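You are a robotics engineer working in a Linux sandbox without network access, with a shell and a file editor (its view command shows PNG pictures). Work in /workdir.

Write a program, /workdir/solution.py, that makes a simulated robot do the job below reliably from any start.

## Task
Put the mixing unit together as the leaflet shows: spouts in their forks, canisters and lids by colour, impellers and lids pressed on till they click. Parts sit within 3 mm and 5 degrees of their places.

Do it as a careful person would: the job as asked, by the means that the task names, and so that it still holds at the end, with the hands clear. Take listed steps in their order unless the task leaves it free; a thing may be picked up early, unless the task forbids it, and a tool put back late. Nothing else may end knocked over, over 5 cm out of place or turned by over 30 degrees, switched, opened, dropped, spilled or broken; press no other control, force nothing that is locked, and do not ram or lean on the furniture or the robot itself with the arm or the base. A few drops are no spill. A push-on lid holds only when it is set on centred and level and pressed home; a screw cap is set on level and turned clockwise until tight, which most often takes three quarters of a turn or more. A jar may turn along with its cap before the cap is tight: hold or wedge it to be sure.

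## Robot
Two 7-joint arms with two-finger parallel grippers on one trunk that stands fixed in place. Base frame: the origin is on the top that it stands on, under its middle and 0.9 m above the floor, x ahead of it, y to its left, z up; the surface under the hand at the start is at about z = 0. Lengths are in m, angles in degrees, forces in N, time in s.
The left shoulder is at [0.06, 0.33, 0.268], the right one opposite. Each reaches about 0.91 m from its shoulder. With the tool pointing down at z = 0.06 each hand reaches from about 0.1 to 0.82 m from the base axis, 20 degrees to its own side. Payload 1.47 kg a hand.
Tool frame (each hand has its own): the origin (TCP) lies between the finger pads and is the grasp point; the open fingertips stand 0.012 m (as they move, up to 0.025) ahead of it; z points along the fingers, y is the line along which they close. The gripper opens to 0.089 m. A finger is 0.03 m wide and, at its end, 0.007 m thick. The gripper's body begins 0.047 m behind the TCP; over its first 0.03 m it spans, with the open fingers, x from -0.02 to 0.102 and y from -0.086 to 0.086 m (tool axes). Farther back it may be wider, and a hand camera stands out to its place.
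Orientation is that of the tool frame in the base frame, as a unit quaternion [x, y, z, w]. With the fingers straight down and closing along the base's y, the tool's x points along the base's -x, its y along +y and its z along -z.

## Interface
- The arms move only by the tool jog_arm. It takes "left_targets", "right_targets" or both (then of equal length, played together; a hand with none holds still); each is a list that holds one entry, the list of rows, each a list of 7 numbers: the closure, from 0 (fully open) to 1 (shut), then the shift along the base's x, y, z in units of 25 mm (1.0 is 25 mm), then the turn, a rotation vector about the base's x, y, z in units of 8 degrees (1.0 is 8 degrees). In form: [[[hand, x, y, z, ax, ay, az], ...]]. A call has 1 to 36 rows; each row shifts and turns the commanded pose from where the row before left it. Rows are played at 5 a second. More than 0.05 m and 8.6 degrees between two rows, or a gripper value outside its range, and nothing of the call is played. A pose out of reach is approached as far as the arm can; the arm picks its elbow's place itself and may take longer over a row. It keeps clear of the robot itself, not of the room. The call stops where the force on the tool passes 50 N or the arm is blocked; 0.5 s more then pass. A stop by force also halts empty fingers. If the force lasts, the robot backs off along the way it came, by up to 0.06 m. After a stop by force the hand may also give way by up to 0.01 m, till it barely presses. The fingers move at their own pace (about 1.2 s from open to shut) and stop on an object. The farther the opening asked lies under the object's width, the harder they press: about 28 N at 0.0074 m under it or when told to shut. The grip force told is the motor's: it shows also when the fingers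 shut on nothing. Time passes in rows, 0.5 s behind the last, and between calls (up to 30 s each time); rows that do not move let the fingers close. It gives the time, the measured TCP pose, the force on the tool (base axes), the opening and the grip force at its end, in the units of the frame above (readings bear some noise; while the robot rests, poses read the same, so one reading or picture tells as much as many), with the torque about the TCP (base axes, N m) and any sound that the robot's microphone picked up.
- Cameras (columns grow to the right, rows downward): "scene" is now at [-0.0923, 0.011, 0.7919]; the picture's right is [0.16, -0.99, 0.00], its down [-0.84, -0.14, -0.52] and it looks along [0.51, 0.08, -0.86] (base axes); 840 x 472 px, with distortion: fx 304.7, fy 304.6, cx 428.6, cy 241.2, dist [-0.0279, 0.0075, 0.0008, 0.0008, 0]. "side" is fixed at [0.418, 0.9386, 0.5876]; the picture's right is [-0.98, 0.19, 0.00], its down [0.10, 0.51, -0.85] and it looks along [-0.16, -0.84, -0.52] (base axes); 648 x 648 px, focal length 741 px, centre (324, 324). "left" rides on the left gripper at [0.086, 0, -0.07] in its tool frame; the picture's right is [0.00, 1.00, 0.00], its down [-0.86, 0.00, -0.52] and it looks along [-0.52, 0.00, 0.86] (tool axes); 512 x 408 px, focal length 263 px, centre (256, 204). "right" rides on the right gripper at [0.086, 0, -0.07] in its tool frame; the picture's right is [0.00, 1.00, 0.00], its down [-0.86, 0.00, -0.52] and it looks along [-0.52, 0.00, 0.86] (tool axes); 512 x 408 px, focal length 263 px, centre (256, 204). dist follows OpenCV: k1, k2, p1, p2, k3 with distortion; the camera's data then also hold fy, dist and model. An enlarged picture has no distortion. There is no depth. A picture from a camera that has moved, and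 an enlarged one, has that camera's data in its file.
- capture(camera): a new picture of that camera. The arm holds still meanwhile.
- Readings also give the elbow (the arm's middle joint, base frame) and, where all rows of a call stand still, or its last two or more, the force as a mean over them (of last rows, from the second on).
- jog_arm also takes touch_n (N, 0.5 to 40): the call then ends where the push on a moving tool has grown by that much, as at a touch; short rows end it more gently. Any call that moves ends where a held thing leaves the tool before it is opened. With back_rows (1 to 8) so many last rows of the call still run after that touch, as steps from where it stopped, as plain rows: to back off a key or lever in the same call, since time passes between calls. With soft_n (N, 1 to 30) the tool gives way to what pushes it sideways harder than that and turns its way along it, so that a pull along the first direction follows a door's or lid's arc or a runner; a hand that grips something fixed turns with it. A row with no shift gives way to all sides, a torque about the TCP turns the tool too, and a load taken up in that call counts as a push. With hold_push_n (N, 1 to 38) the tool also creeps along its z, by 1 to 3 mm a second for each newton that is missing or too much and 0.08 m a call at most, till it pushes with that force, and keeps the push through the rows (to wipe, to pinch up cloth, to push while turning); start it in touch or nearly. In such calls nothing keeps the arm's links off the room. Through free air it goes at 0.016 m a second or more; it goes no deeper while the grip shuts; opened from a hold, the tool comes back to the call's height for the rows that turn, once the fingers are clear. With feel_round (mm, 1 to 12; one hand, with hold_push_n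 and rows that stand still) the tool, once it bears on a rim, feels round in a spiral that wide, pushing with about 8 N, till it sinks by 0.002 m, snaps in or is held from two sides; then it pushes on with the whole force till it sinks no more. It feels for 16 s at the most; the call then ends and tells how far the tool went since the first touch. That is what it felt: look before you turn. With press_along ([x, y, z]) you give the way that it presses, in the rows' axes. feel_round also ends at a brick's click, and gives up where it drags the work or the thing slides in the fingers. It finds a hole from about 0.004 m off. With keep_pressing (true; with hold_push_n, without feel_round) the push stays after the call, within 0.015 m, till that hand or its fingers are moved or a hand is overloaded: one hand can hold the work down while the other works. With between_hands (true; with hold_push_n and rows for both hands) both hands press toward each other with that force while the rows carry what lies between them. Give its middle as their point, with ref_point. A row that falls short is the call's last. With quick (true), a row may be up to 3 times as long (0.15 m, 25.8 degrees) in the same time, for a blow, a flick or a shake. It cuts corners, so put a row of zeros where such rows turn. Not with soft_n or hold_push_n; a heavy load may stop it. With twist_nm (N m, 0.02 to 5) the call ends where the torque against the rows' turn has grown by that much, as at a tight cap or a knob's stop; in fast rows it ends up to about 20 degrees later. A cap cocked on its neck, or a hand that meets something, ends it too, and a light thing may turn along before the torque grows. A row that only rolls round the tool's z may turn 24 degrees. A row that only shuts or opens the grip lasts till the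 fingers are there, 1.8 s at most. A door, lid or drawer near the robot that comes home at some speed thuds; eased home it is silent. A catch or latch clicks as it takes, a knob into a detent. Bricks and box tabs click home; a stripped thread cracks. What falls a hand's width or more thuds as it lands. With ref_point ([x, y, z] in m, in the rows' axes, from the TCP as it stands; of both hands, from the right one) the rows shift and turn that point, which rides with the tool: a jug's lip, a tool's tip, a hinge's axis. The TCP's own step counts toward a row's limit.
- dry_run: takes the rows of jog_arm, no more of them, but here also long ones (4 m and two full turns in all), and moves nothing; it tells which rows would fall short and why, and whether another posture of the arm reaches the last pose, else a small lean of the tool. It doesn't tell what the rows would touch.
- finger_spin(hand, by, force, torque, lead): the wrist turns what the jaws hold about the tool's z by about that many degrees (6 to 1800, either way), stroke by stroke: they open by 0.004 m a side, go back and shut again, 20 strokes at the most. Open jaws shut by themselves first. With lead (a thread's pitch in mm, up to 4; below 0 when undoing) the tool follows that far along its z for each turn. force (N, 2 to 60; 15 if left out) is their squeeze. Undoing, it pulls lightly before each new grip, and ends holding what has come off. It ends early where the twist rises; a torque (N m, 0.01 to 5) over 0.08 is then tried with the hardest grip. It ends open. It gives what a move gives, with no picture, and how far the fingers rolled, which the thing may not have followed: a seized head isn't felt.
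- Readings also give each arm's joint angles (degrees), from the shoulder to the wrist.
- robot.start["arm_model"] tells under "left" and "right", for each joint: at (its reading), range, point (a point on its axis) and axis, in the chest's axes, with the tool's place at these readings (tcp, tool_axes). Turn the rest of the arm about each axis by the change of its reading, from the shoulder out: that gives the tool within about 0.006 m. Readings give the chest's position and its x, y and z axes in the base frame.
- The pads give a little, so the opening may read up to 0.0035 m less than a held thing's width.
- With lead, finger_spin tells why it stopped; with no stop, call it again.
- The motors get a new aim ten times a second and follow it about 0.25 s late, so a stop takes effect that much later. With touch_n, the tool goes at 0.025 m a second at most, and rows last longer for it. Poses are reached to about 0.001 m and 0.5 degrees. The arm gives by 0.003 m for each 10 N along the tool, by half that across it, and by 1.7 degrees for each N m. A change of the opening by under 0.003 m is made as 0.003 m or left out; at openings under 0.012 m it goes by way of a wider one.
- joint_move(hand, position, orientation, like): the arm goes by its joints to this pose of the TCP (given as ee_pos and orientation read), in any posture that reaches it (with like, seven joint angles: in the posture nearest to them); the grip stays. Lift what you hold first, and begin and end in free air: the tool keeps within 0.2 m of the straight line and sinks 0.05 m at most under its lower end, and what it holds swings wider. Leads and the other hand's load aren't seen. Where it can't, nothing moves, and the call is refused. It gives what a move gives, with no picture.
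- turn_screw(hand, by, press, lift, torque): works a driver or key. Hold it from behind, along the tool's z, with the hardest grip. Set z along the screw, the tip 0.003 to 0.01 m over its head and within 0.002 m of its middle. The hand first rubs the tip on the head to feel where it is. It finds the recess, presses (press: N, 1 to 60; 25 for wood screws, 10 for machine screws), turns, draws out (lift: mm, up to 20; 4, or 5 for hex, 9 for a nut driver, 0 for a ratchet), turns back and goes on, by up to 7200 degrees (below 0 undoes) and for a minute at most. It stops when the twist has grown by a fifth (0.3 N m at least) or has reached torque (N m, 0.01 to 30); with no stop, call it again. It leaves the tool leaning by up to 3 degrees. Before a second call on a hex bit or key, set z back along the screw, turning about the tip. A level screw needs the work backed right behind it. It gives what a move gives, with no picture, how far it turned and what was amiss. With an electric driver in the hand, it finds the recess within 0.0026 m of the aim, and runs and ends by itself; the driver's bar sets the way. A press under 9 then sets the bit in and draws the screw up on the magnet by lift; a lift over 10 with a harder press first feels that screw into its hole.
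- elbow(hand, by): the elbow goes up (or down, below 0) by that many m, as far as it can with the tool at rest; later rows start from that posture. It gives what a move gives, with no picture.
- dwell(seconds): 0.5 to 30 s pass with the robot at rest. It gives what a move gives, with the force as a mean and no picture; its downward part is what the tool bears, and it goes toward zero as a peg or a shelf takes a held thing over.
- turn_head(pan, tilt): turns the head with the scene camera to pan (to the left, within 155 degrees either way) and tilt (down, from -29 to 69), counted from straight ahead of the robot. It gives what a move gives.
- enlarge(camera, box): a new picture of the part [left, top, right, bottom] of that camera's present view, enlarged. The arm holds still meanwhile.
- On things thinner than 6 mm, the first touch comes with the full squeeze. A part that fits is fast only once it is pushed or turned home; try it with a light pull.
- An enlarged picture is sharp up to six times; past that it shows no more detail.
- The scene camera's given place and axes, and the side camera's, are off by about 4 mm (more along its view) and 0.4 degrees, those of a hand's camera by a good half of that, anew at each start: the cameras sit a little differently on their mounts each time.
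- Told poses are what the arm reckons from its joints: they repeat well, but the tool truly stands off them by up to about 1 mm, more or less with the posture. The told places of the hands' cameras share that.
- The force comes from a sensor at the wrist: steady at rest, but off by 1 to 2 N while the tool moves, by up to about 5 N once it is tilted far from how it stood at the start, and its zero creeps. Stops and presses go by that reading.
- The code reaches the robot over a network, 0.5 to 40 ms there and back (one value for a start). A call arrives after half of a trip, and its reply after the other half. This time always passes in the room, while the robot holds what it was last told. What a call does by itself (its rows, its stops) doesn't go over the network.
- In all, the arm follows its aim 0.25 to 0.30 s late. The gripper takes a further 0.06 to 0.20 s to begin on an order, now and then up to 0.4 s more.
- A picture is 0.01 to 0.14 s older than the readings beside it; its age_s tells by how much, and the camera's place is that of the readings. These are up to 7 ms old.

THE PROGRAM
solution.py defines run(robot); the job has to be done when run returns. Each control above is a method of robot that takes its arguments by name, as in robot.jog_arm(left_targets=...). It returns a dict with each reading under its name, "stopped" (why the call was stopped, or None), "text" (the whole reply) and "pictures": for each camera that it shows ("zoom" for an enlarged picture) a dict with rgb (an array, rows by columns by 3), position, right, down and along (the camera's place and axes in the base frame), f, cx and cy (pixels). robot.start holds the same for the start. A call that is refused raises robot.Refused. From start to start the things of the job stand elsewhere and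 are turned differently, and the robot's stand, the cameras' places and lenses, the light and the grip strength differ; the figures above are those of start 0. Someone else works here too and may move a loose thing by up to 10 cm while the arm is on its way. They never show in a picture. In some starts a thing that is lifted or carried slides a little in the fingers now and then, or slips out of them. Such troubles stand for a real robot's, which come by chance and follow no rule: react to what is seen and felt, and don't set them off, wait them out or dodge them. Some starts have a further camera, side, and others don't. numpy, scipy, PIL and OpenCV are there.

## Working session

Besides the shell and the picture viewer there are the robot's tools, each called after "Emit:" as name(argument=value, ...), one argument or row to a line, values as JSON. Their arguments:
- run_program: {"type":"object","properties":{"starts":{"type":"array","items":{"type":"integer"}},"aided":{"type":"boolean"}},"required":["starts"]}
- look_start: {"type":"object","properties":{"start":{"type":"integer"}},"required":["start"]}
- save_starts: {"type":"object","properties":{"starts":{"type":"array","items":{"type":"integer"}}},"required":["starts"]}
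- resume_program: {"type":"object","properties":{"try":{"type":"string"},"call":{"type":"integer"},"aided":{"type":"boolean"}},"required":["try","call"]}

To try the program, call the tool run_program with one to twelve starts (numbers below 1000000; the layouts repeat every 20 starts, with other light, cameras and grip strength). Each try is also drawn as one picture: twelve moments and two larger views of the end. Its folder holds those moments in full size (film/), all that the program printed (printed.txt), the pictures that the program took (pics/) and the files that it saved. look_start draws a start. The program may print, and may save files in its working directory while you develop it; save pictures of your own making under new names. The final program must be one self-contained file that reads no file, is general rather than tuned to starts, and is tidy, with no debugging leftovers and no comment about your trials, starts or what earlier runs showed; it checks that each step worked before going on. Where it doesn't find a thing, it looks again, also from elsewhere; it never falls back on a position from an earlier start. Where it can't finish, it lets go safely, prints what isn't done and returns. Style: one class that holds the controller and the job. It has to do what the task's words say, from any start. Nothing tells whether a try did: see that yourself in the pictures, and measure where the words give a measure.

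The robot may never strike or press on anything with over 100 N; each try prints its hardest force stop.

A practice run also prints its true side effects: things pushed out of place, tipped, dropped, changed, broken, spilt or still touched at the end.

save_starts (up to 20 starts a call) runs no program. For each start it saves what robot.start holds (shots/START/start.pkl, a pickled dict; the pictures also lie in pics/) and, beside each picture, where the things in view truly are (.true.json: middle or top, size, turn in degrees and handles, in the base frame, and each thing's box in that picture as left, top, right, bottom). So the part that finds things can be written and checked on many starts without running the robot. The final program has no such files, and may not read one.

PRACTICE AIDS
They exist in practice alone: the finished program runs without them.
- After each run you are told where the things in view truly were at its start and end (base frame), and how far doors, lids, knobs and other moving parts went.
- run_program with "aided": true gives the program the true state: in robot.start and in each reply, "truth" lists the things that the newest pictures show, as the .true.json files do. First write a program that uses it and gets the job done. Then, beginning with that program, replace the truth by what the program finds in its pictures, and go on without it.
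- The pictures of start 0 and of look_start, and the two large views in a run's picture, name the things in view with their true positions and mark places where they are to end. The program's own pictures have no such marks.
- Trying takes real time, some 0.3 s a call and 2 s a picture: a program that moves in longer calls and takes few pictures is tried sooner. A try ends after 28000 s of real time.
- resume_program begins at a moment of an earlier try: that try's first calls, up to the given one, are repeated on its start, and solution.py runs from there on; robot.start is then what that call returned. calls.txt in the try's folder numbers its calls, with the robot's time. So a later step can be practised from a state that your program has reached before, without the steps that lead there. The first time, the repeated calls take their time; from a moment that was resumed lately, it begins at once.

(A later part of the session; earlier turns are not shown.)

```bash
cd /workdir; cat src/z_job.py
```

```text
# -------------------------------------------------------------------------------------- the job

class Assembler:
    """The controller and the job. A step that doesn't work raises RuntimeError."""

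    def __init__(self, robot):
        self.robot = robot
        self.state = robot.start
        self.aim = {hand: self.tool(hand) for hand in HANDS}
        self.opening = dict.fromkeys(HANDS, FULL_GAP)
        self.parked = dict.fromkeys(HANDS, False)
        self.correction = dict.fromkeys(HANDS, np.eye(4))
        self.gains = {camera: np.ones(3) for camera in ("scene", *HANDS)}
        self.base, self.chassis, self.leaflet = make_robot_base(), make_chassis(), make_leaflet()
        self.parts = make_parts(self.chassis)
        self.trays = []
        self.shunned = []
        self.hand = None
        self.held = None
        self.hold = None
        self.width = None
        self.clicked = False

    # ---------------------------------------------------------------------------------- readings

    def tool(self, hand=None):
        hand = hand or self.hand
        pose = shift(*self.state[f"{hand}_ee_pos"])
        pose[:3, :3] = Rotation.from_quat(self.state[f"{hand}_orientation"]).as_matrix()
        return pose

    def gap(self):
        return self.state[f"{self.hand}_finger_gap"]

    def force(self):
        return np.array(self.state[f"{self.hand}_wrist_force"])

    def others(self, *left_out):
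        """All things whose places are known, but for those named."""
        things = [self.base, self.chassis, self.leaflet, *self.parts]
        return [item for item in things if item.pose is not None and not any(item is x for x in left_out)]

    def lost(self):
        """The parts whose places are unknown and that are taken to stand upright."""
        return [part for part in self.parts if part.pose is None and not part.upset]

    def lose(self, part):
        """Forgets how a part lies, but not where it was last."""
        if part.pose is not None:
            part.place, part.pose = middle_of(part, part.pose), None

    def floor(self, point):
        return TRAY_FLOOR * (clearance(point, self.trays) < 0)

    def put(self, item, pose):
        """Notes where a thing is. What is mounted on it goes along."""
        for part in self.parts:
            if part.mounted and part.below is item:
                self.put(part, pose @ inverse(item.pose) @ part.pose)
        item.pose = pose
        if item is self.held:
            self.hold = inverse(self.tool()) @ pose

    # ------------------------------------------------------------------------------------ moving

    def rows(self, poses, length=0.045, angle=8.2):
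        """Rows that lead the working hand from its aim through the poses, and the pose after each."""
        rows, passed = [], [self.aim[self.hand]]
        for pose in poses:
            start = passed[-1]
            step = pose[:3, 3] - start[:3, 3]
            swing = Rotation.from_matrix(pose[:3, :3] @ start[:3, :3].T).as_rotvec(degrees=True)
            count = int(max(np.linalg.norm(step) / length, np.linalg.norm(swing) / angle)) + 1
            row = np.r_[1 - self.opening[self.hand] / FULL_GAP, step / count / 0.025, swing / count / 8]
            rows += [row.tolist()] * count
            passed += [between(start, pose, (i + 1) / count) for i in range(count)]
        return rows, passed[1:]

    def move(self, poses, loaded=False, **options):
        """Moves the working hand through the poses. Tells whether a touch, if asked for, ended it.

        Under load the arm gives, so that the hand is not expected to arrive."""
        rows, passed = self.rows(poses, min(options["touch_n"] * 0.0008, 0.005) if options else 0.045)
        self.parked[self.hand] = False
        for first in range(0, len(rows), 36):
            self.state = self.robot.jog_arm(**{f"{self.hand}_targets": [rows[first:first + 36]]}, **options)
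            tool, goal, stopped = self.tool(), passed[first:first + 36][-1], self.state["stopped"]
            astray = distance(tool, goal) > 0.004 and not loaded
            self.aim[self.hand] = tool if stopped or astray else between(goal, tool, 0 if loaded else 0.3)
            self.clicked |= any(sound in str(self.state.get("heard")) for sound in ("snap", "click"))
            if self.held:
                self.held.pose = tool @ self.hold
                if self.gap() < self.width - 0.006:
                    self.held = None
                    raise RuntimeError("it slipped out of the fingers")
            if stopped and "as much as was asked" in stopped:
                return True
            if stopped or astray:
                raise RuntimeError(stopped or "the arm fell short")
        return False

    def push(self, limit, done):
        """Pushes down, giving way sideways, till done() or up to a force; then takes the push off."""
        rest, first = self.force(), self.tool()
        for _ in range(10):
            *sideways, against = self.force() - rest
            if done() or against > limit - 3 or distance(first, self.tool()) > 0.012:
                break
            step = shift(*0.0002 * np.array(sideways), -min(0.004, 0.0003 * (limit - against)))
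            self.move([step @ self.aim[self.hand]], loaded=True)
        self.move([shift(*(self.tool() - first)[:3, 3]) @ first], loaded=True)

    def set_opening(self, opening):
        self.opening[self.hand] = min(opening, FULL_GAP)
        self.move([self.aim[self.hand]], loaded=True)

    def route(self, end):
        """Poses that take the working hand, with its load, to the end pose over all that is known."""
        start = self.aim[self.hand]
        wound = SIDE[self.hand] * self.state[f"{self.hand}_joint angles"][6]
        twist = wound + wrap(polar(self.hand, start)[2] - wound)
        points = hand_points(max(self.gap(), self.opening[self.hand]))
        if self.held:
            points = np.r_[points, apply(self.hold, self.held.bulk)]
        others = self.others(self.held, self.base)
        wanted = min(0.02, clearance(apply(end, points), others).min() - 0.002)
        for height in np.arange(min(start[2, 3], end[2, 3], 0.3), 0.36, 0.015):
            first, last = (shift(z=max(0, height - pose[2, 3])) @ pose for pose in (start, end))
            poses = sweep(self.hand, first, twist, last)
            swept = apply_each(poses, points)
            if swept[..., 2].min() > 0.08 and clearance(swept, others).min() > wanted:
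                break
        return poses + [end]

    def travel(self, end):
        self.move(self.route(end))

    def passes(self, poses):
        """Whether the working hand can go through the poses."""
        reply = self.robot.dry_run(**{f"{self.hand}_targets": [self.rows(poses, 1, 90)[0]]})
        return not any("fall short" in key for key in reply)

    def reaches(self, *poses):
        """Whether the working hand can travel to the first pose and go on through the others."""
        way = self.route(poses[0])
        return self.passes([*way[:-2:2], *way[-2:], *poses[1:]])

    def lift(self, height=HOVER):
        """Backs the hand off along its axis, or else straight up. A held part goes straight up first."""
        aim, first = self.aim[self.hand], 0.015 * bool(self.held)
        ways = [[shift(z=first) @ aim, shift(z=first) @ aim @ shift(z=first - height)], [aim @ shift(z=-height)]]
        self.move(next(filter(self.passes, ways), [shift(z=height) @ aim]))

    def park(self, hand):
        """Takes a hand aside, and there unwinds its shoulder if that has drifted toward its stop."""
        if self.parked[hand]:
            return
        self.hand, self.opening[hand] = hand, FULL_GAP
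        self.travel(shift(*SHOULDER[hand], 0.3) @ turn("z", 60 * SIDE[hand]) @ shift(0.38)
                    @ turn("z", -80 * SIDE[hand]) @ DOWN)
        if abs(self.state[f"{hand}_joint angles"][0]) > 70:
            with suppress(self.robot.Refused):
                self.state = self.robot.joint_move(hand=hand, position=self.state[f"{hand}_ee_pos"],
                                                   orientation=self.state[f"{hand}_orientation"], like=PARKED_JOINTS)
                self.aim[hand] = self.tool()
        self.parked[hand] = True

    def use(self, hand):
        """Makes this the working hand, with its elbow up and the other hand out of its way."""
        self.park(HANDS[hand == "left"])
        self.hand = hand
        sag = ELBOW_HEIGHT - self.state[f"{hand}_elbow"][2]
        if sag > 0.05:
            self.state = self.robot.elbow(hand=hand, by=sag)
            self.aim[hand] = self.tool()

    # ----------------------------------------------------------------------------------- looking

    def look(self, camera=None, points=None, spread=0.95):
        """A view that takes in the points, or else spread focal lengths to each side."""
        camera = camera or self.hand
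        whole = make_view(self.robot.start["pictures"][camera])
        middle, half = whole.centre, spread * whole.f * whole.size / whole.size[0]
        if points is not None:
            whole.pose = self.tool(camera) @ CAMERA
            pixels = project(whole, points).clip(0, whole.size)
            middle = (pixels.min(0) + pixels.max(0)) / 2
            half = whole.size * np.clip(np.max((np.ptp(pixels, axis=0) + 40) / whole.size), 0.3, 1) / 2
        middle = np.clip(middle, half, whole.size - half)
        box = np.r_[middle - half, middle + half].round().astype(int).tolist()
        view = make_view(self.robot.enlarge(camera=camera, box=box)["pictures"]["zoom"], self.gains[camera])
        if camera in HANDS:
            view.pose = self.tool() @ CAMERA @ self.correction[camera]
            view.screens = [SimpleNamespace(model=finger_screen(self.gap()), pose=self.tool())]
        return view

    def look_at(self, item, *more):
        """A view that takes in the thing with some room around it, and any more points."""
        return self.look(points=np.concatenate([apply(item.pose, item.bulk + 0.012 * np.sign(item.bulk)), *more]))

    def face(self, point, reach, twists):
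        """Points the hand's camera at a point from that far away, at the first twist that is possible."""
        bearing = polar(self.hand, shift(*point))[1]
        for twist in twists:
            tool = turn("z", bearing + twist) @ DOWN
            tool = shift(*point - apply(tool @ CAMERA, (0, 0, reach))) @ tool
            radius, outward, _ = polar(self.hand, tool)
            tool = shift(*max(0, 0.22 - radius) * turn("z", outward)[:3, 0]) @ tool
            roomy = clearance(apply(tool, hand_points(FULL_GAP)), self.others(self.held)).min() > 0.025
            if roomy and self.reaches(tool):
                self.travel(tool)
                return True
        return False

    def sides(self, point, reach):
        """Points the hand's camera at a point from up to three sides, one after the other."""
        for twist in -SIDE[self.hand] * np.array([100, 0, -100]):
            if self.face(point, reach, twist * np.array([1, 0.7, 1.3, 0.4])):
                yield

    def use_nearest(self, place):
        """Makes the hand that is best placed to look at a place the working one, and has it open."""
        self.use(min(HANDS, key=lambda hand: polar(hand, shift(*place))[0] + 0.12 * (hand != self.hand)))
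        self.opening[self.hand] = FULL_GAP

    def assembly(self, item):
        """A thing as it is seen, the chassis along with its parts, and the other things that may hide it."""
        group = [item] + [part for part in self.parts[1:] if part.mounted and item is self.chassis]
        return SimpleNamespace(**dict(vars(item), model=joined(group))), self.others(*group)

    def track(self, view, item, radius=0.011):
        """Measures a thing that is near where it was last seen. Tells whether it is there."""
        spin = 3 * bool(item.repeat or tilt(item.pose) > 5)
        still, free = leeway((5, 5, 0), (0, 0, spin)), leeway((5, 5, 5), (4, 4, spin), item.pose)
        if item is self.held:
            tool, spin, radius = self.tool(), 1.9 * (item.kind == "chamber"), 0.022
            still, free = leeway((0.2, 0.3, 0), (0, 0, spin), tool), leeway((4, 0.3, 4), (0.3, 2, spin), tool)
            cases = [(free, np.outer(range(-item.swing, item.swing + 1, 4), tool[:3, 1]))]
        elif item is self.chassis or item.mounted:
            cases = [(still, [])]
        else:
            cases = [(still, []), (free, np.outer(range(10, item.repeat, 10), item.pose[:3, 2]))]
        whole, screens = self.assembly(item)
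        score, pose = follow(view, whole, radius, still, cases, screens)
        if item.spout and not item.mounted:
            turned = by_spout(view, item, pose, screens)
            other = refine(view, item, turned, still, screens)
            if other[0] > score + 0.03 or (turned[:3, 0] @ pose[:3, 0] < 0.98 and item is not self.held):
                score, pose = other
        if score > 0.33:
            self.put(item, pose)
        return score > 0.33

    def check(self, part, radius):
        """Looks at a part and measures it. Tells whether it is there; a toppled one is left to the touch."""
        return self.track(self.look_at(part), part, radius) or tilt(part.pose) > 40

    def spot(self, view, item, place=None, radius=0.25):
        """Looks for a thing around a place, or where it was. Tells whether it was found."""
        place = item.pose[:3, 3] if place is None else place
        score, pose = discover(view, *self.assembly(item), shift(z=self.floor(place)), place, radius)
        if score < item.sure:
            return False
        sight = view.pose[:3, 3] - apply(pose, item.spot)
        self.put(item, shift(*sight * (self.floor(pose[:3, 3]) - pose[2, 3]) / sight[2]) @ pose)
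        return True

    def confirm(self, view, item):
        """Makes sure of the chassis or of a part that is mounted on it."""
        if not self.track(view, item):
            self.spot(view, self.chassis)
            raise RuntimeError("the chassis is not where it was")

    def note_trays(self, view):
        """Takes the trays' outlines from the view, unless an earlier one showed clearly more of them."""
        for tray in find_trays(view, self.others(*self.parts)):
            same = [clearance(tray.pose[:3, 3], [old]) < 0.03 for old in self.trays]
            if all(tray.area > 0.9 * old.area for old in itertools.compress(self.trays, same)):
                self.trays = [tray, *itertools.compress(self.trays, np.logical_not(same))]

    def overview(self):
        """Finds the chassis, the leaflet and the trays with the head's camera."""
        for hand in HANDS:
            self.park(hand)
        self.trays, seen = [], False
        for pan, down in ((0, 56), (20, 62), (-20, 62), (0, 45)):
            self.state = self.robot.turn_head(pan=pan, tilt=down)
            view = self.look("scene", spread=0.72)
            if self.leaflet.pose is None:
                self.spot(view, self.leaflet, (0.4, 0, 0), 0.7)
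< truncated lines 293-438 >
...elf.reaches(tool @ shift(z=-HOVER), tool):
                    break
                self.shunned.append((hand, tool))
        else:
            tool = None
        self.shunned += earlier
        return tool

    # ------------------------------------------------------------------------------------ taking

    def approach(self, part):
        """Takes a hand to just short of the part, and returns the tool's pose for gripping it."""
        for _ in range(3):
            planned = part.pose
            pick = self.choose(self.pickings(part))
            if pick is None:
                self.shove(part)
                raise RuntimeError("no hand could take it where it lay")
            self.shunned.append((self.hand, pick))
            self.travel(pick @ shift(z=-HOVER))
            if not self.check(part, 0.011):
                break
            if misfit(part, planned) < 0.01:
                pick = part.pose @ inverse(planned) @ pick
                self.move([pick @ shift(z=0.02 - HOVER)], touch_n=6)
                return pick
        raise RuntimeError("it is not where it was")

    def take(self, part):
        pick = self.approach(part)
        planned, opening = part.pose, self.opening[self.hand]
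        for _ in range(2):
            if not self.move([pick], touch_n=5) or distance(self.tool(), pick) < 0.005:
                break
        else:
            raise RuntimeError("something is in the fingers' way")
        if not self.check(part, 0.004) or misfit(part, planned) > 0.012:
            raise RuntimeError("it is not where it was")
        part.upset = True
        self.set_opening(0)
        if abs(self.gap() - self.width) > 0.004 or not self.check(part, 0.004):
            self.let_go(max(0.002, (opening - self.gap()) / 2))
            raise RuntimeError("the fingers did not close on it")
        self.held, self.hold = part, inverse(self.tool()) @ part.pose
        self.lift()

    def let_go(self, play):
        self.held = None
        self.set_opening(self.gap() + 2 * play)
        self.lift(0.045)

    def touch(self, part, point, way=(0, 0)):
        """Lowers the tips of the shut fingers by touch to a point, from where they have room to go on that way.

        Returns the tool's pose that has them at the point, or None if no hand gets there."""
        spins, leans = np.transpose([*itertools.product(range(-180, 180, 15), (0, -25, 25))])
        tools = shift(*point) @ [turn("z", heading(self.tool()) + spin) @ turn("y", lean)
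                                 @ shift(-0.015 * np.sign(lean), 0, fingertip(0)) @ DOWN
                                 for spin, lean in zip(spins, leans)]
        room = np.min([self.room(part, shift(*step) @ tools, 0) for step in np.linspace(0, way, 4)], axis=0)
        costs = np.where(room > 0.1 * np.linalg.norm(way) - 0.001, np.abs(spins) / 30 + np.abs(leans), np.inf)
        tool = self.choose(option for hand in HANDS
                           for option in self.options(hand, part, tools, 0, 0, costs + 4 * (hand != self.hand)))
        if tool is not None:
            self.travel(shift(z=0.025) @ tool)
            self.move([shift(z=0.01) @ tool])
            self.move([shift(z=-0.005) @ tool], touch_n=3)
        return tool

    def strokes(self, part):
        """Ways to shift a part with the fingertips, the best first: where they come down, and how they go on.

        If it is near its seat, it is drawn there by its top. Otherwise it is pushed into the open."""
        corners, middle, others = apply(part.pose, part.corners), middle_of(part, part.pose), self.others(part)
        top = corners[corners[:, 2] > corners[:, 2].max() - 0.002].mean(0)
        top[:2] += (middle - top)[:2] / 4
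        seats = alike(part, part.below.pose @ part.seat) @ inverse(part.pose)
        way = min(apply_each(seats, top[None])[:, 0] - top, key=np.linalg.norm)
        if np.linalg.norm(way) < 0.03 and tilt(part.pose) < 30:
            yield top, way[:2]
        ways = circle(0.06, 0, 24)
        space = clearance(corners + ways[:, None], others)
        free = space.min(1) > min(0, clearance(corners, others).min()) - 0.004
        space = np.minimum(space, np.abs(clearance(corners + ways[:, None], self.trays))).mean(1)
        ways = ways[free][np.argsort(-space[free])]
        for aside, way in itertools.product((0, -0.012, 0.012), ways):
            behind = 0.02 - np.min((corners - middle) @ unit(way))
            yield middle - behind * unit(way) + np.cross(unit(way), (0, 0, aside)), way[:2]
        for way in ways:
            yield top, way[:2] / 2

    def shove(self, part):
        """Shifts a part that can't be taken where it lies."""
        part.upset = True
        for point, way in self.strokes(part):
            tool = self.touch(part, point, way)
            if tool is not None:
                start = shift(z=-0.002) @ self.tool() if self.state["stopped"] else tool
                self.move([start], loaded=True)
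                self.move([shift(*way) @ start], loaded=True, touch_n=12)
                self.move([shift(z=0.03) @ self.aim[self.hand]])
                return

    def free_places(self, part):
        """Where the part can stand for a while on a tray."""
        steps = range(-120, 121, 20)
        places = np.array([shift(z=TRAY_FLOOR) @ tray.pose @ at(x, y) @ turn("z", angle) for tray, x, y, angle
                           in itertools.product(self.trays, steps, steps, range(0, 360, 30))])
        places = places[clearance(apply_each(places, part.bulk), self.trays).max(1) < -0.018]
        places = places[clearance(apply_each(places, part.bulk), self.others(part)).min(1) > 0.012]
        return np.random.default_rng(0).permutation(places)[:250]

    def standings(self, part):
        """The options for standing the held part where it can be taken with a better grip.

        The long pan goes across an empty bay. A part that is held askew goes on edge, as upright as may be."""
        grip, options = inverse(self.hold), []
        lean = 180 - tilt(grip)
        places = self.free_places(part)
        if part.kind == "pan" and lean < 45:
            places = np.array([self.chassis.pose @ at(-64, y, 124.1) @ turn("z", angle)
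                               for y in (-50, 50) for angle in (-90, 90)])
        later = np.array([min(45, *(option[0] for option in ways)) for ways in self.takings(part, places)])
        ways = itertools.product({max(0, lean - limit) for limit in (68, 55, 42, 25)}, (0, 0.012, 0.025))
        if abs(grip[2, 1]) > 0.7:  # A finger is under its foot, so it must nearly balance on its edge.
            ways = [(np.degrees(np.arctan2(part.width / 1000, part.height)) - 8, 0)]
        for left, fall in ways:
            poses = shift(z=fall) @ places @ tipped(part, grip, left)
            bulk = apply_each(poses, part.bulk)
            space = np.minimum(clearance(bulk, self.others(part)), -clearance(bulk, self.trays)).min(1).clip(1e-4)
            options += self.options(self.hand, part, poses @ grip, self.width, 0.004,
                                    later + left + 500 * fall + 0.15 * bool(left) / space)
        return options

    def set_down(self, part):
        tool = self.choose(self.standings(part))
        if tool is None:
            raise RuntimeError("there is no place to set it down")
        place = tool @ self.hold
        on_bay = place[2, 3] > 0.12
        level = tilt(place) < 1 and (on_bay or place[2, 3] < 2 * TRAY_FLOOR)
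        self.travel(shift(z=0.03) @ tool @ shift(z=-0.04))
        if level:
            view = self.look()
            self.track(view, part)
            if on_bay:
                self.confirm(view, self.chassis)
            tool = shift(z=-0.008) @ place @ inverse(self.hold)
        self.move([shift(z=0.028) @ tool, tool], touch_n=3)
        self.let_go(0.004)
        if not level:
            self.lose(part)

    # ---------------------------------------------------------------------------------- mounting

    def over(self, seat, height):
        """The tool's pose that holds the part that high above its seat."""
        return shift(z=height) @ self.held.below.pose @ seat @ inverse(self.hold)

    def height_over(self, seat):
        return (self.tool() - self.over(seat, 0))[2, 3]

    def bring(self, part, seat):
        """Carries the part to just above its seat, seen to be in line with it."""
        top = max(apply(item.pose, item.corners)[:, 2].max() for item in self.others(part, self.base, self.leaflet))
        self.travel(self.over(seat, max(top + 0.015 - (part.below.pose @ seat)[2, 3], 0.05)))
        view = self.look()
        if not self.track(view, part):
            raise RuntimeError("it has turned in the fingers")
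        self.confirm(view, part.below)
        for _ in range(4):
            goal = self.over(seat, 0.02)
            if self.move([goal], touch_n=6):
                raise RuntimeError("something is in its way")
            view = self.look_at(part, apply(part.below.pose @ seat, 0.05 * np.r_[np.eye(3), -np.eye(3)]))
            if not (self.track(view, part, 0.008) and self.track(view, part.below, 0.004)):
                raise RuntimeError("it can't be seen over its seat")
            if distance(self.over(seat, 0.02), goal) < 0.003:
                return
        raise RuntimeError("it keeps shifting in the fingers")

    def insert(self, part, seat):
        """Lowers the part by touch till it, or the fingers, can go no lower. Off a rim, it feels around."""
        heights = np.arange(0.018, -0.0041, -0.0005)
        way = np.array([self.over(seat, height) for height in heights])
        lowest = np.flatnonzero(self.room(part, way, self.gap()) > 0.0004).max(initial=0)
        if heights[lowest] > part.drop + 0.003:
            raise RuntimeError("the fingers are in its way")
        rest = max(heights[lowest], part.click)
        self.clicked = False
        for offset in ((0, 0), (2, 0), (-2, 0), (0, 1.5), (0, -1.5), (4, 0), (-4, 0)):
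            aside = at(*turn("z", heading(way[0]))[:2, :2] @ offset)
            self.move([aside @ way[0], aside @ way[lowest]], touch_n=4)
            self.push(10, lambda: self.height_over(seat) < rest + 0.0015)
            if self.height_over(seat) < rest + 0.0028:
                return
            self.move([aside @ way[0]])
        raise RuntimeError("it does not go onto its seat")

    def press(self, part):
        """Presses the part home. Without a click, the height at which it stays tells."""
        tool = self.touch(part, apply(part.pose, (0, 0, part.height)))
        if tool is None:
            raise RuntimeError("no hand can get at it")
        self.push(41 if part.click else 8, lambda: self.clicked)
        proud = (self.tool() - tool + part.pose - part.below.pose @ part.seat)[2, 3]
        self.move([shift(z=0.04) @ tool])
        if not self.clicked and abs(proud) > (part.click / 2 or 0.002):
            raise RuntimeError("it does not go home")

    def seated(self, part):
        """Whether the part, as last seen, stands on its seat."""
        seat = part.below.pose @ part.seat
        proud = apply(inverse(seat) @ part.pose, part.corners)[:, 2].max() - part.height
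        return (not self.held and proud < 0.0028 + part.click
                and misfit(part, seat) < 0.003 + 0.05 * part.radius + part.click)

    def fetch(self, part):
        """Takes the part, anew if need be, in a grip that can seat it. Returns its pose on what it will rest on."""
        for _ in range(5):
            if part.pose is None:
                self.hunt(part)
            if not self.held:
                self.take(part)
            tool = self.choose(self.seatings(self.hand, part, inverse(self.hold)))
            if tool is not None:
                return inverse(part.below.pose) @ shift(z=-part.drop) @ tool @ self.hold
            self.set_down(part)
        raise RuntimeError("no grip serves to seat it")

    def mount(self, part):
        if part.pose is None:
            self.hunt(part)
        home = self.clicked = False
        if not self.seated(part):
            seat = self.fetch(part)
            self.bring(part, seat)
            self.insert(part, seat)
            home = self.clicked if part.click else self.height_over(seat) < 0.0028
            self.let_go(0.0016 if part.kind == "pan" else 0.004)
            part.pose = part.below.pose @ seat
            if not (self.check(part, 0.004) and self.seated(part)):
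                raise RuntimeError("it is not on its seat")
        if not home and (part.drop or part.click):
            self.press(part)
        part.mounted, part.pose = True, part.below.pose @ part.seat
        self.shunned = []

    # ------------------------------------------------------------------------------ the whole job

    def recover(self, part, regrasp):
        """Lifts the hand clear and, unless it goes on holding the part, finds out where things are now."""
        if self.tool()[2, 3] < 0.25:
            self.lift()
        if self.held and regrasp:
            self.set_down(part)
        if part is None:
            self.overview()
        elif not self.held:
            places = [apply(item.pose, item.spot) for item in (self.chassis, part) if item.pose is not None]
            if part.upset:
                self.lose(part)
            self.stocktake(*np.minimum(places, (1, 1, 0.12)))

    def persist(self, step, part=None, attempts=8):
        """Does a step, starting it afresh after each setback."""
        for attempt in range(attempts):
            try:
                if attempt:
                    self.recover(part, attempt % 2 == 0)
                return step()
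            except (RuntimeError, self.robot.Refused) as setback:
                print(f"{part.name if part else 'survey'}: {setback}")
        raise RuntimeError("too many setbacks")

    def withdraw(self):
        """Stands down what is still held, on a tray or else right where it is, and takes the hand clear."""
        if self.held:
            try:
                self.lift()
                self.set_down(self.held)
            except RuntimeError:
                if self.held:
                    self.move([shift(z=-self.held.pose[2, 3]) @ self.tool()], touch_n=3, loaded=True)
                    self.let_go(PLAY)
        self.park(self.hand)

    def run(self):
        try:
            self.persist(self.overview)
            for hand in HANDS:
                self.persist(lambda: self.calibrate(hand))
            self.persist(self.stocktake)
            for part in self.parts:
                self.persist(lambda: self.mount(part), part)
        except RuntimeError:
            print("Not mounted:", ", ".join(part.name for part in self.parts if not part.mounted))
        try:
            self.withdraw()
        except (RuntimeError, self.robot.Refused) as setback:
            print(f"The hand is not clear: {setback}")


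def run(robot):
    Assembler(robot).run()
```

```bash
cd /workdir; sed -n 283,442p src/z_job.py
```

```text
    def overview(self):
        """Finds the chassis, the leaflet and the trays with the head's camera."""
        for hand in HANDS:
            self.park(hand)
        self.trays, seen = [], False
        for pan, down in ((0, 56), (20, 62), (-20, 62), (0, 45)):
            self.state = self.robot.turn_head(pan=pan, tilt=down)
            view = self.look("scene", spread=0.72)
            if self.leaflet.pose is None:
                self.spot(view, self.leaflet, (0.4, 0, 0), 0.7)
            if not seen and self.spot(view, self.chassis, (0.4, 0, 0), 0.7):
                self.gains["scene"] *= white_balance([view], self.chassis, self.others(self.chassis))
                seen, view = True, self.look("scene", spread=0.72)
            self.note_trays(view)
            if seen and len(self.trays) > 1 and self.leaflet.pose is not None:
                break
        if not (seen and self.trays):
            raise RuntimeError("the chassis and the trays are not to be seen")

    def calibrate(self, hand):
        """Finds how a hand's camera truly sits, and its colour cast, from views of the chassis."""
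        self.use(hand)
        views, seen = [], []
        for _ in self.sides(apply(self.chassis.pose, (0, 0, 0.085)), 0.26):
            view = self.look_at(self.chassis)
            if self.track(view, self.chassis, 0.025) or self.spot(view, self.chassis):
                views.append(view)
                seen.append(self.chassis.pose)
        if len(views) < 2:
            raise RuntimeError("the chassis is not where it was")
        score, correction, pose = camera_error(views, self.chassis, seen, self.others(self.chassis))
        if score < 0.27:
            raise RuntimeError("the views of the chassis don't agree")
        self.correction[hand] = self.correction[hand] @ correction
        self.put(self.chassis, pose)
        self.gains[hand] *= white_balance(views, self.chassis, self.others(self.chassis))

    def scan(self, place, reach, twist, doubtful):
        """Looks down on a place. Makes sure of the doubtful things in view, and looks for lost parts."""
        self.use_nearest(place)
        if not self.face(place, reach, SIDE[self.hand] * (twist + np.array([0, 40, -40, 80, -80]))):
            return doubtful
        view = self.look()
        shown = [in_frame(view, apply(item.pose, item.corners)).all() for item in doubtful]
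        for item in itertools.compress(doubtful, shown):
            if item is self.chassis:
                self.confirm(view, item)
            elif not self.track(view, item):
                self.lose(item)
        self.note_trays(view)
        for part in sorted(self.lost(), key=lambda part: -part.height):
            if part.below.pose is not None:
                self.spot(view, part, place)
        return [item for item, seen in zip(doubtful, shown) if not seen]

    def stocktake(self, *places):
        """Looks at the places, then at the trays from one side after another, till no part is lost."""
        doubtful = [item for item in self.others(self.base, self.leaflet) if places and not item.mounted]
        for place in places:
            doubtful = self.scan(place, 0.33, 0, doubtful)
        for reach, twist in ((0.36, 0), (0.3, -80), (0.3, 80)):
            for tray in sorted(self.trays, key=lambda tray: -SIDE[self.hand] * tray.pose[1, 3]):
                if self.lost():
                    doubtful = self.scan(tray.pose[:3, 3], reach, twist, doubtful)
        for part in self.lost():
            part.upset = True

    def examine(self, part, middle, wide):
        """Finds how a part lies about a point, from close views or else the wide ones. Tells whether it is there."""
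        around = middle + 1.3 * part.radius * np.r_[np.eye(3), -np.eye(3)]
        close = [self.look(points=around) for _ in self.sides(middle, 0.28)]
        evidence, score, pose = tumble((close + wide)[:3], part, self.others(), middle)
        if evidence > 0 and score > 0.5:
            part.pose = pose if tilt(pose) > 2 else shift(*pose[:3, 3]) @ turn("z", heading(pose))
        return part.pose is not None

    def hunt(self, part):
        """Looks for a part that may lie anyhow: where it was last, then ever farther off."""
        last = (self.chassis.pose[:3, 3] if part.place is None else part.place)[:2]
        places = np.array([last, *itertools.product((0.05, 0.3, 0.55), (-0.5, -0.17, 0.17, 0.5))])
        for place in np.insert(places[np.linalg.norm(places - last, axis=1).argsort()], 2, 0.06, axis=1):
            self.use_nearest(place)
            views = [self.look() for _ in self.sides(place, 0.33)]
            for middle in clumps(views, part, self.others(), place) if len(views) > 1 else []:
                evidence, score, pose = tumble(views, part, self.others(), middle)
                if evidence > 0 and score > 0.42 and self.examine(part, middle_of(part, pose), views):
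                    return
        raise RuntimeError("it is not to be seen")

    # ---------------------------------------------------------------------------------- planning

    def room(self, part, tools, opening):
        """For each tool pose, how far the hand is from touching anything but the part."""
        points = apply_each(tools, hand_points(opening))
        return np.min([clearance(points, self.others(part, self.base)), clearance(points, [self.base]) - 0.025,
                       2 * (points[..., 2] - self.floor(points)) - 0.001], axis=(0, 2))

    def shuns(self, hand, tool):
        """Whether a tool pose is much like one that has already failed."""
        return any(hand == other and distance(bad, tool) < 0.012 and np.abs(bad - tool).max() < 0.19
                   for other, bad in self.shunned)

    def options(self, hand, part, tools, width, play, costs):
        """Each tool pose, with that much play beside a width, as (cost, hand, pose, width, opening).

        To the given costs come those for being cramped, strained, or low over the bench's unknown things."""
        opening = min(width + 2 * play, FULL_GAP)
        joint = wrist_joint(hand, tools)
        room = np.minimum(joint[:, 2] - 0.075, clearance(joint, self.others(part, self.base)) - 0.05)
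        for back in (0, 0.03, 0.06):
            free = room > -0.001
            room[free] = np.minimum(room[free], self.room(part, tools[free] @ shift(z=-back), opening))
        cramp = np.where(room < play / 3 - 0.001, np.inf, (np.clip(0.012 - room, 0, 1) / 0.006) ** 2)
        rear = apply_each(tools, hand_points(0)[hand_points(0)[:, 2] < -0.06])
        risk = np.max((0.08 - rear[..., 2]).clip(0) * (clearance(rear, self.trays) > 0), axis=1) / 0.01
        return [(cost + strain(hand, tool) + 40 * self.shuns(hand, tool), hand, tool, width, opening)
                for cost, tool in zip(cramp + risk + costs, tools)]

    def seatings(self, hand, part, grip):
        """The options for seating a part with this grip. The camera sees the seat best from the chassis's front."""
        tools = shift(z=part.drop) @ alike(part, part.below.pose @ part.seat) @ grip
        aside = np.abs([wrap(heading(tool) - heading(self.chassis.pose)) for tool in tools])
        costs = aside / 80 + (aside / 130) ** 4 if tilt(grip) > 128 else np.inf
        return self.options(hand, part, tools, part.width / 1000, 0.0015, costs)

    def takings(self, part, poses):
        """The options for taking the part at each pose. A grip that can't seat it as well costs extra."""
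        options = []
        for hand, (grip, cost) in itertools.product(HANDS, grips(part)):
            cost += min(30, *(option[0] for option in self.seatings(hand, part, grip))) + 0.5 * (hand != self.hand)
            options.append(self.options(hand, part, poses @ grip, part.width / 1000, PLAY, cost))
        return list(zip(*options))

    def pickings(self, part):
        """The options for taking the part as it lies."""
        options = []
        if tilt(part.pose) < 40:
            options += itertools.chain(*self.takings(part, alike(part, part.pose)))
        for width, frames in jaws(part) if part.upset else []:
            if ways := list(odd_grips(part, width, frames)):
                tools, costs = map(np.array, zip(*ways))
                costs += 30 * (width + PLAY > FULL_GAP)
                for hand, (play, cost) in itertools.product(HANDS, ((PLAY, 48), (PLAY / 2, 60))):
                    options += self.options(hand, part, part.pose @ tools, width, play, costs + cost)
        return options

    def choose(self, options):
        """The tool pose of the cheapest option that its hand reaches, or None. That hand then works."""
        earlier, self.shunned = self.shunned, []
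        for cost, hand, tool, width, opening in sorted(options, key=lambda option: option[0]):
            if cost < np.inf and len(self.shunned) < 50 and not self.shuns(hand, tool):
                self.use(hand)
                self.width = self.width if self.held else width
                if not self.held and self.opening[hand] != opening:
                    self.set_opening(opening)
                if self.reaches(tool @ shift(z=-HOVER), tool):
                    break
                self.shunned.append((hand, tool))
        else:
            tool = None
```

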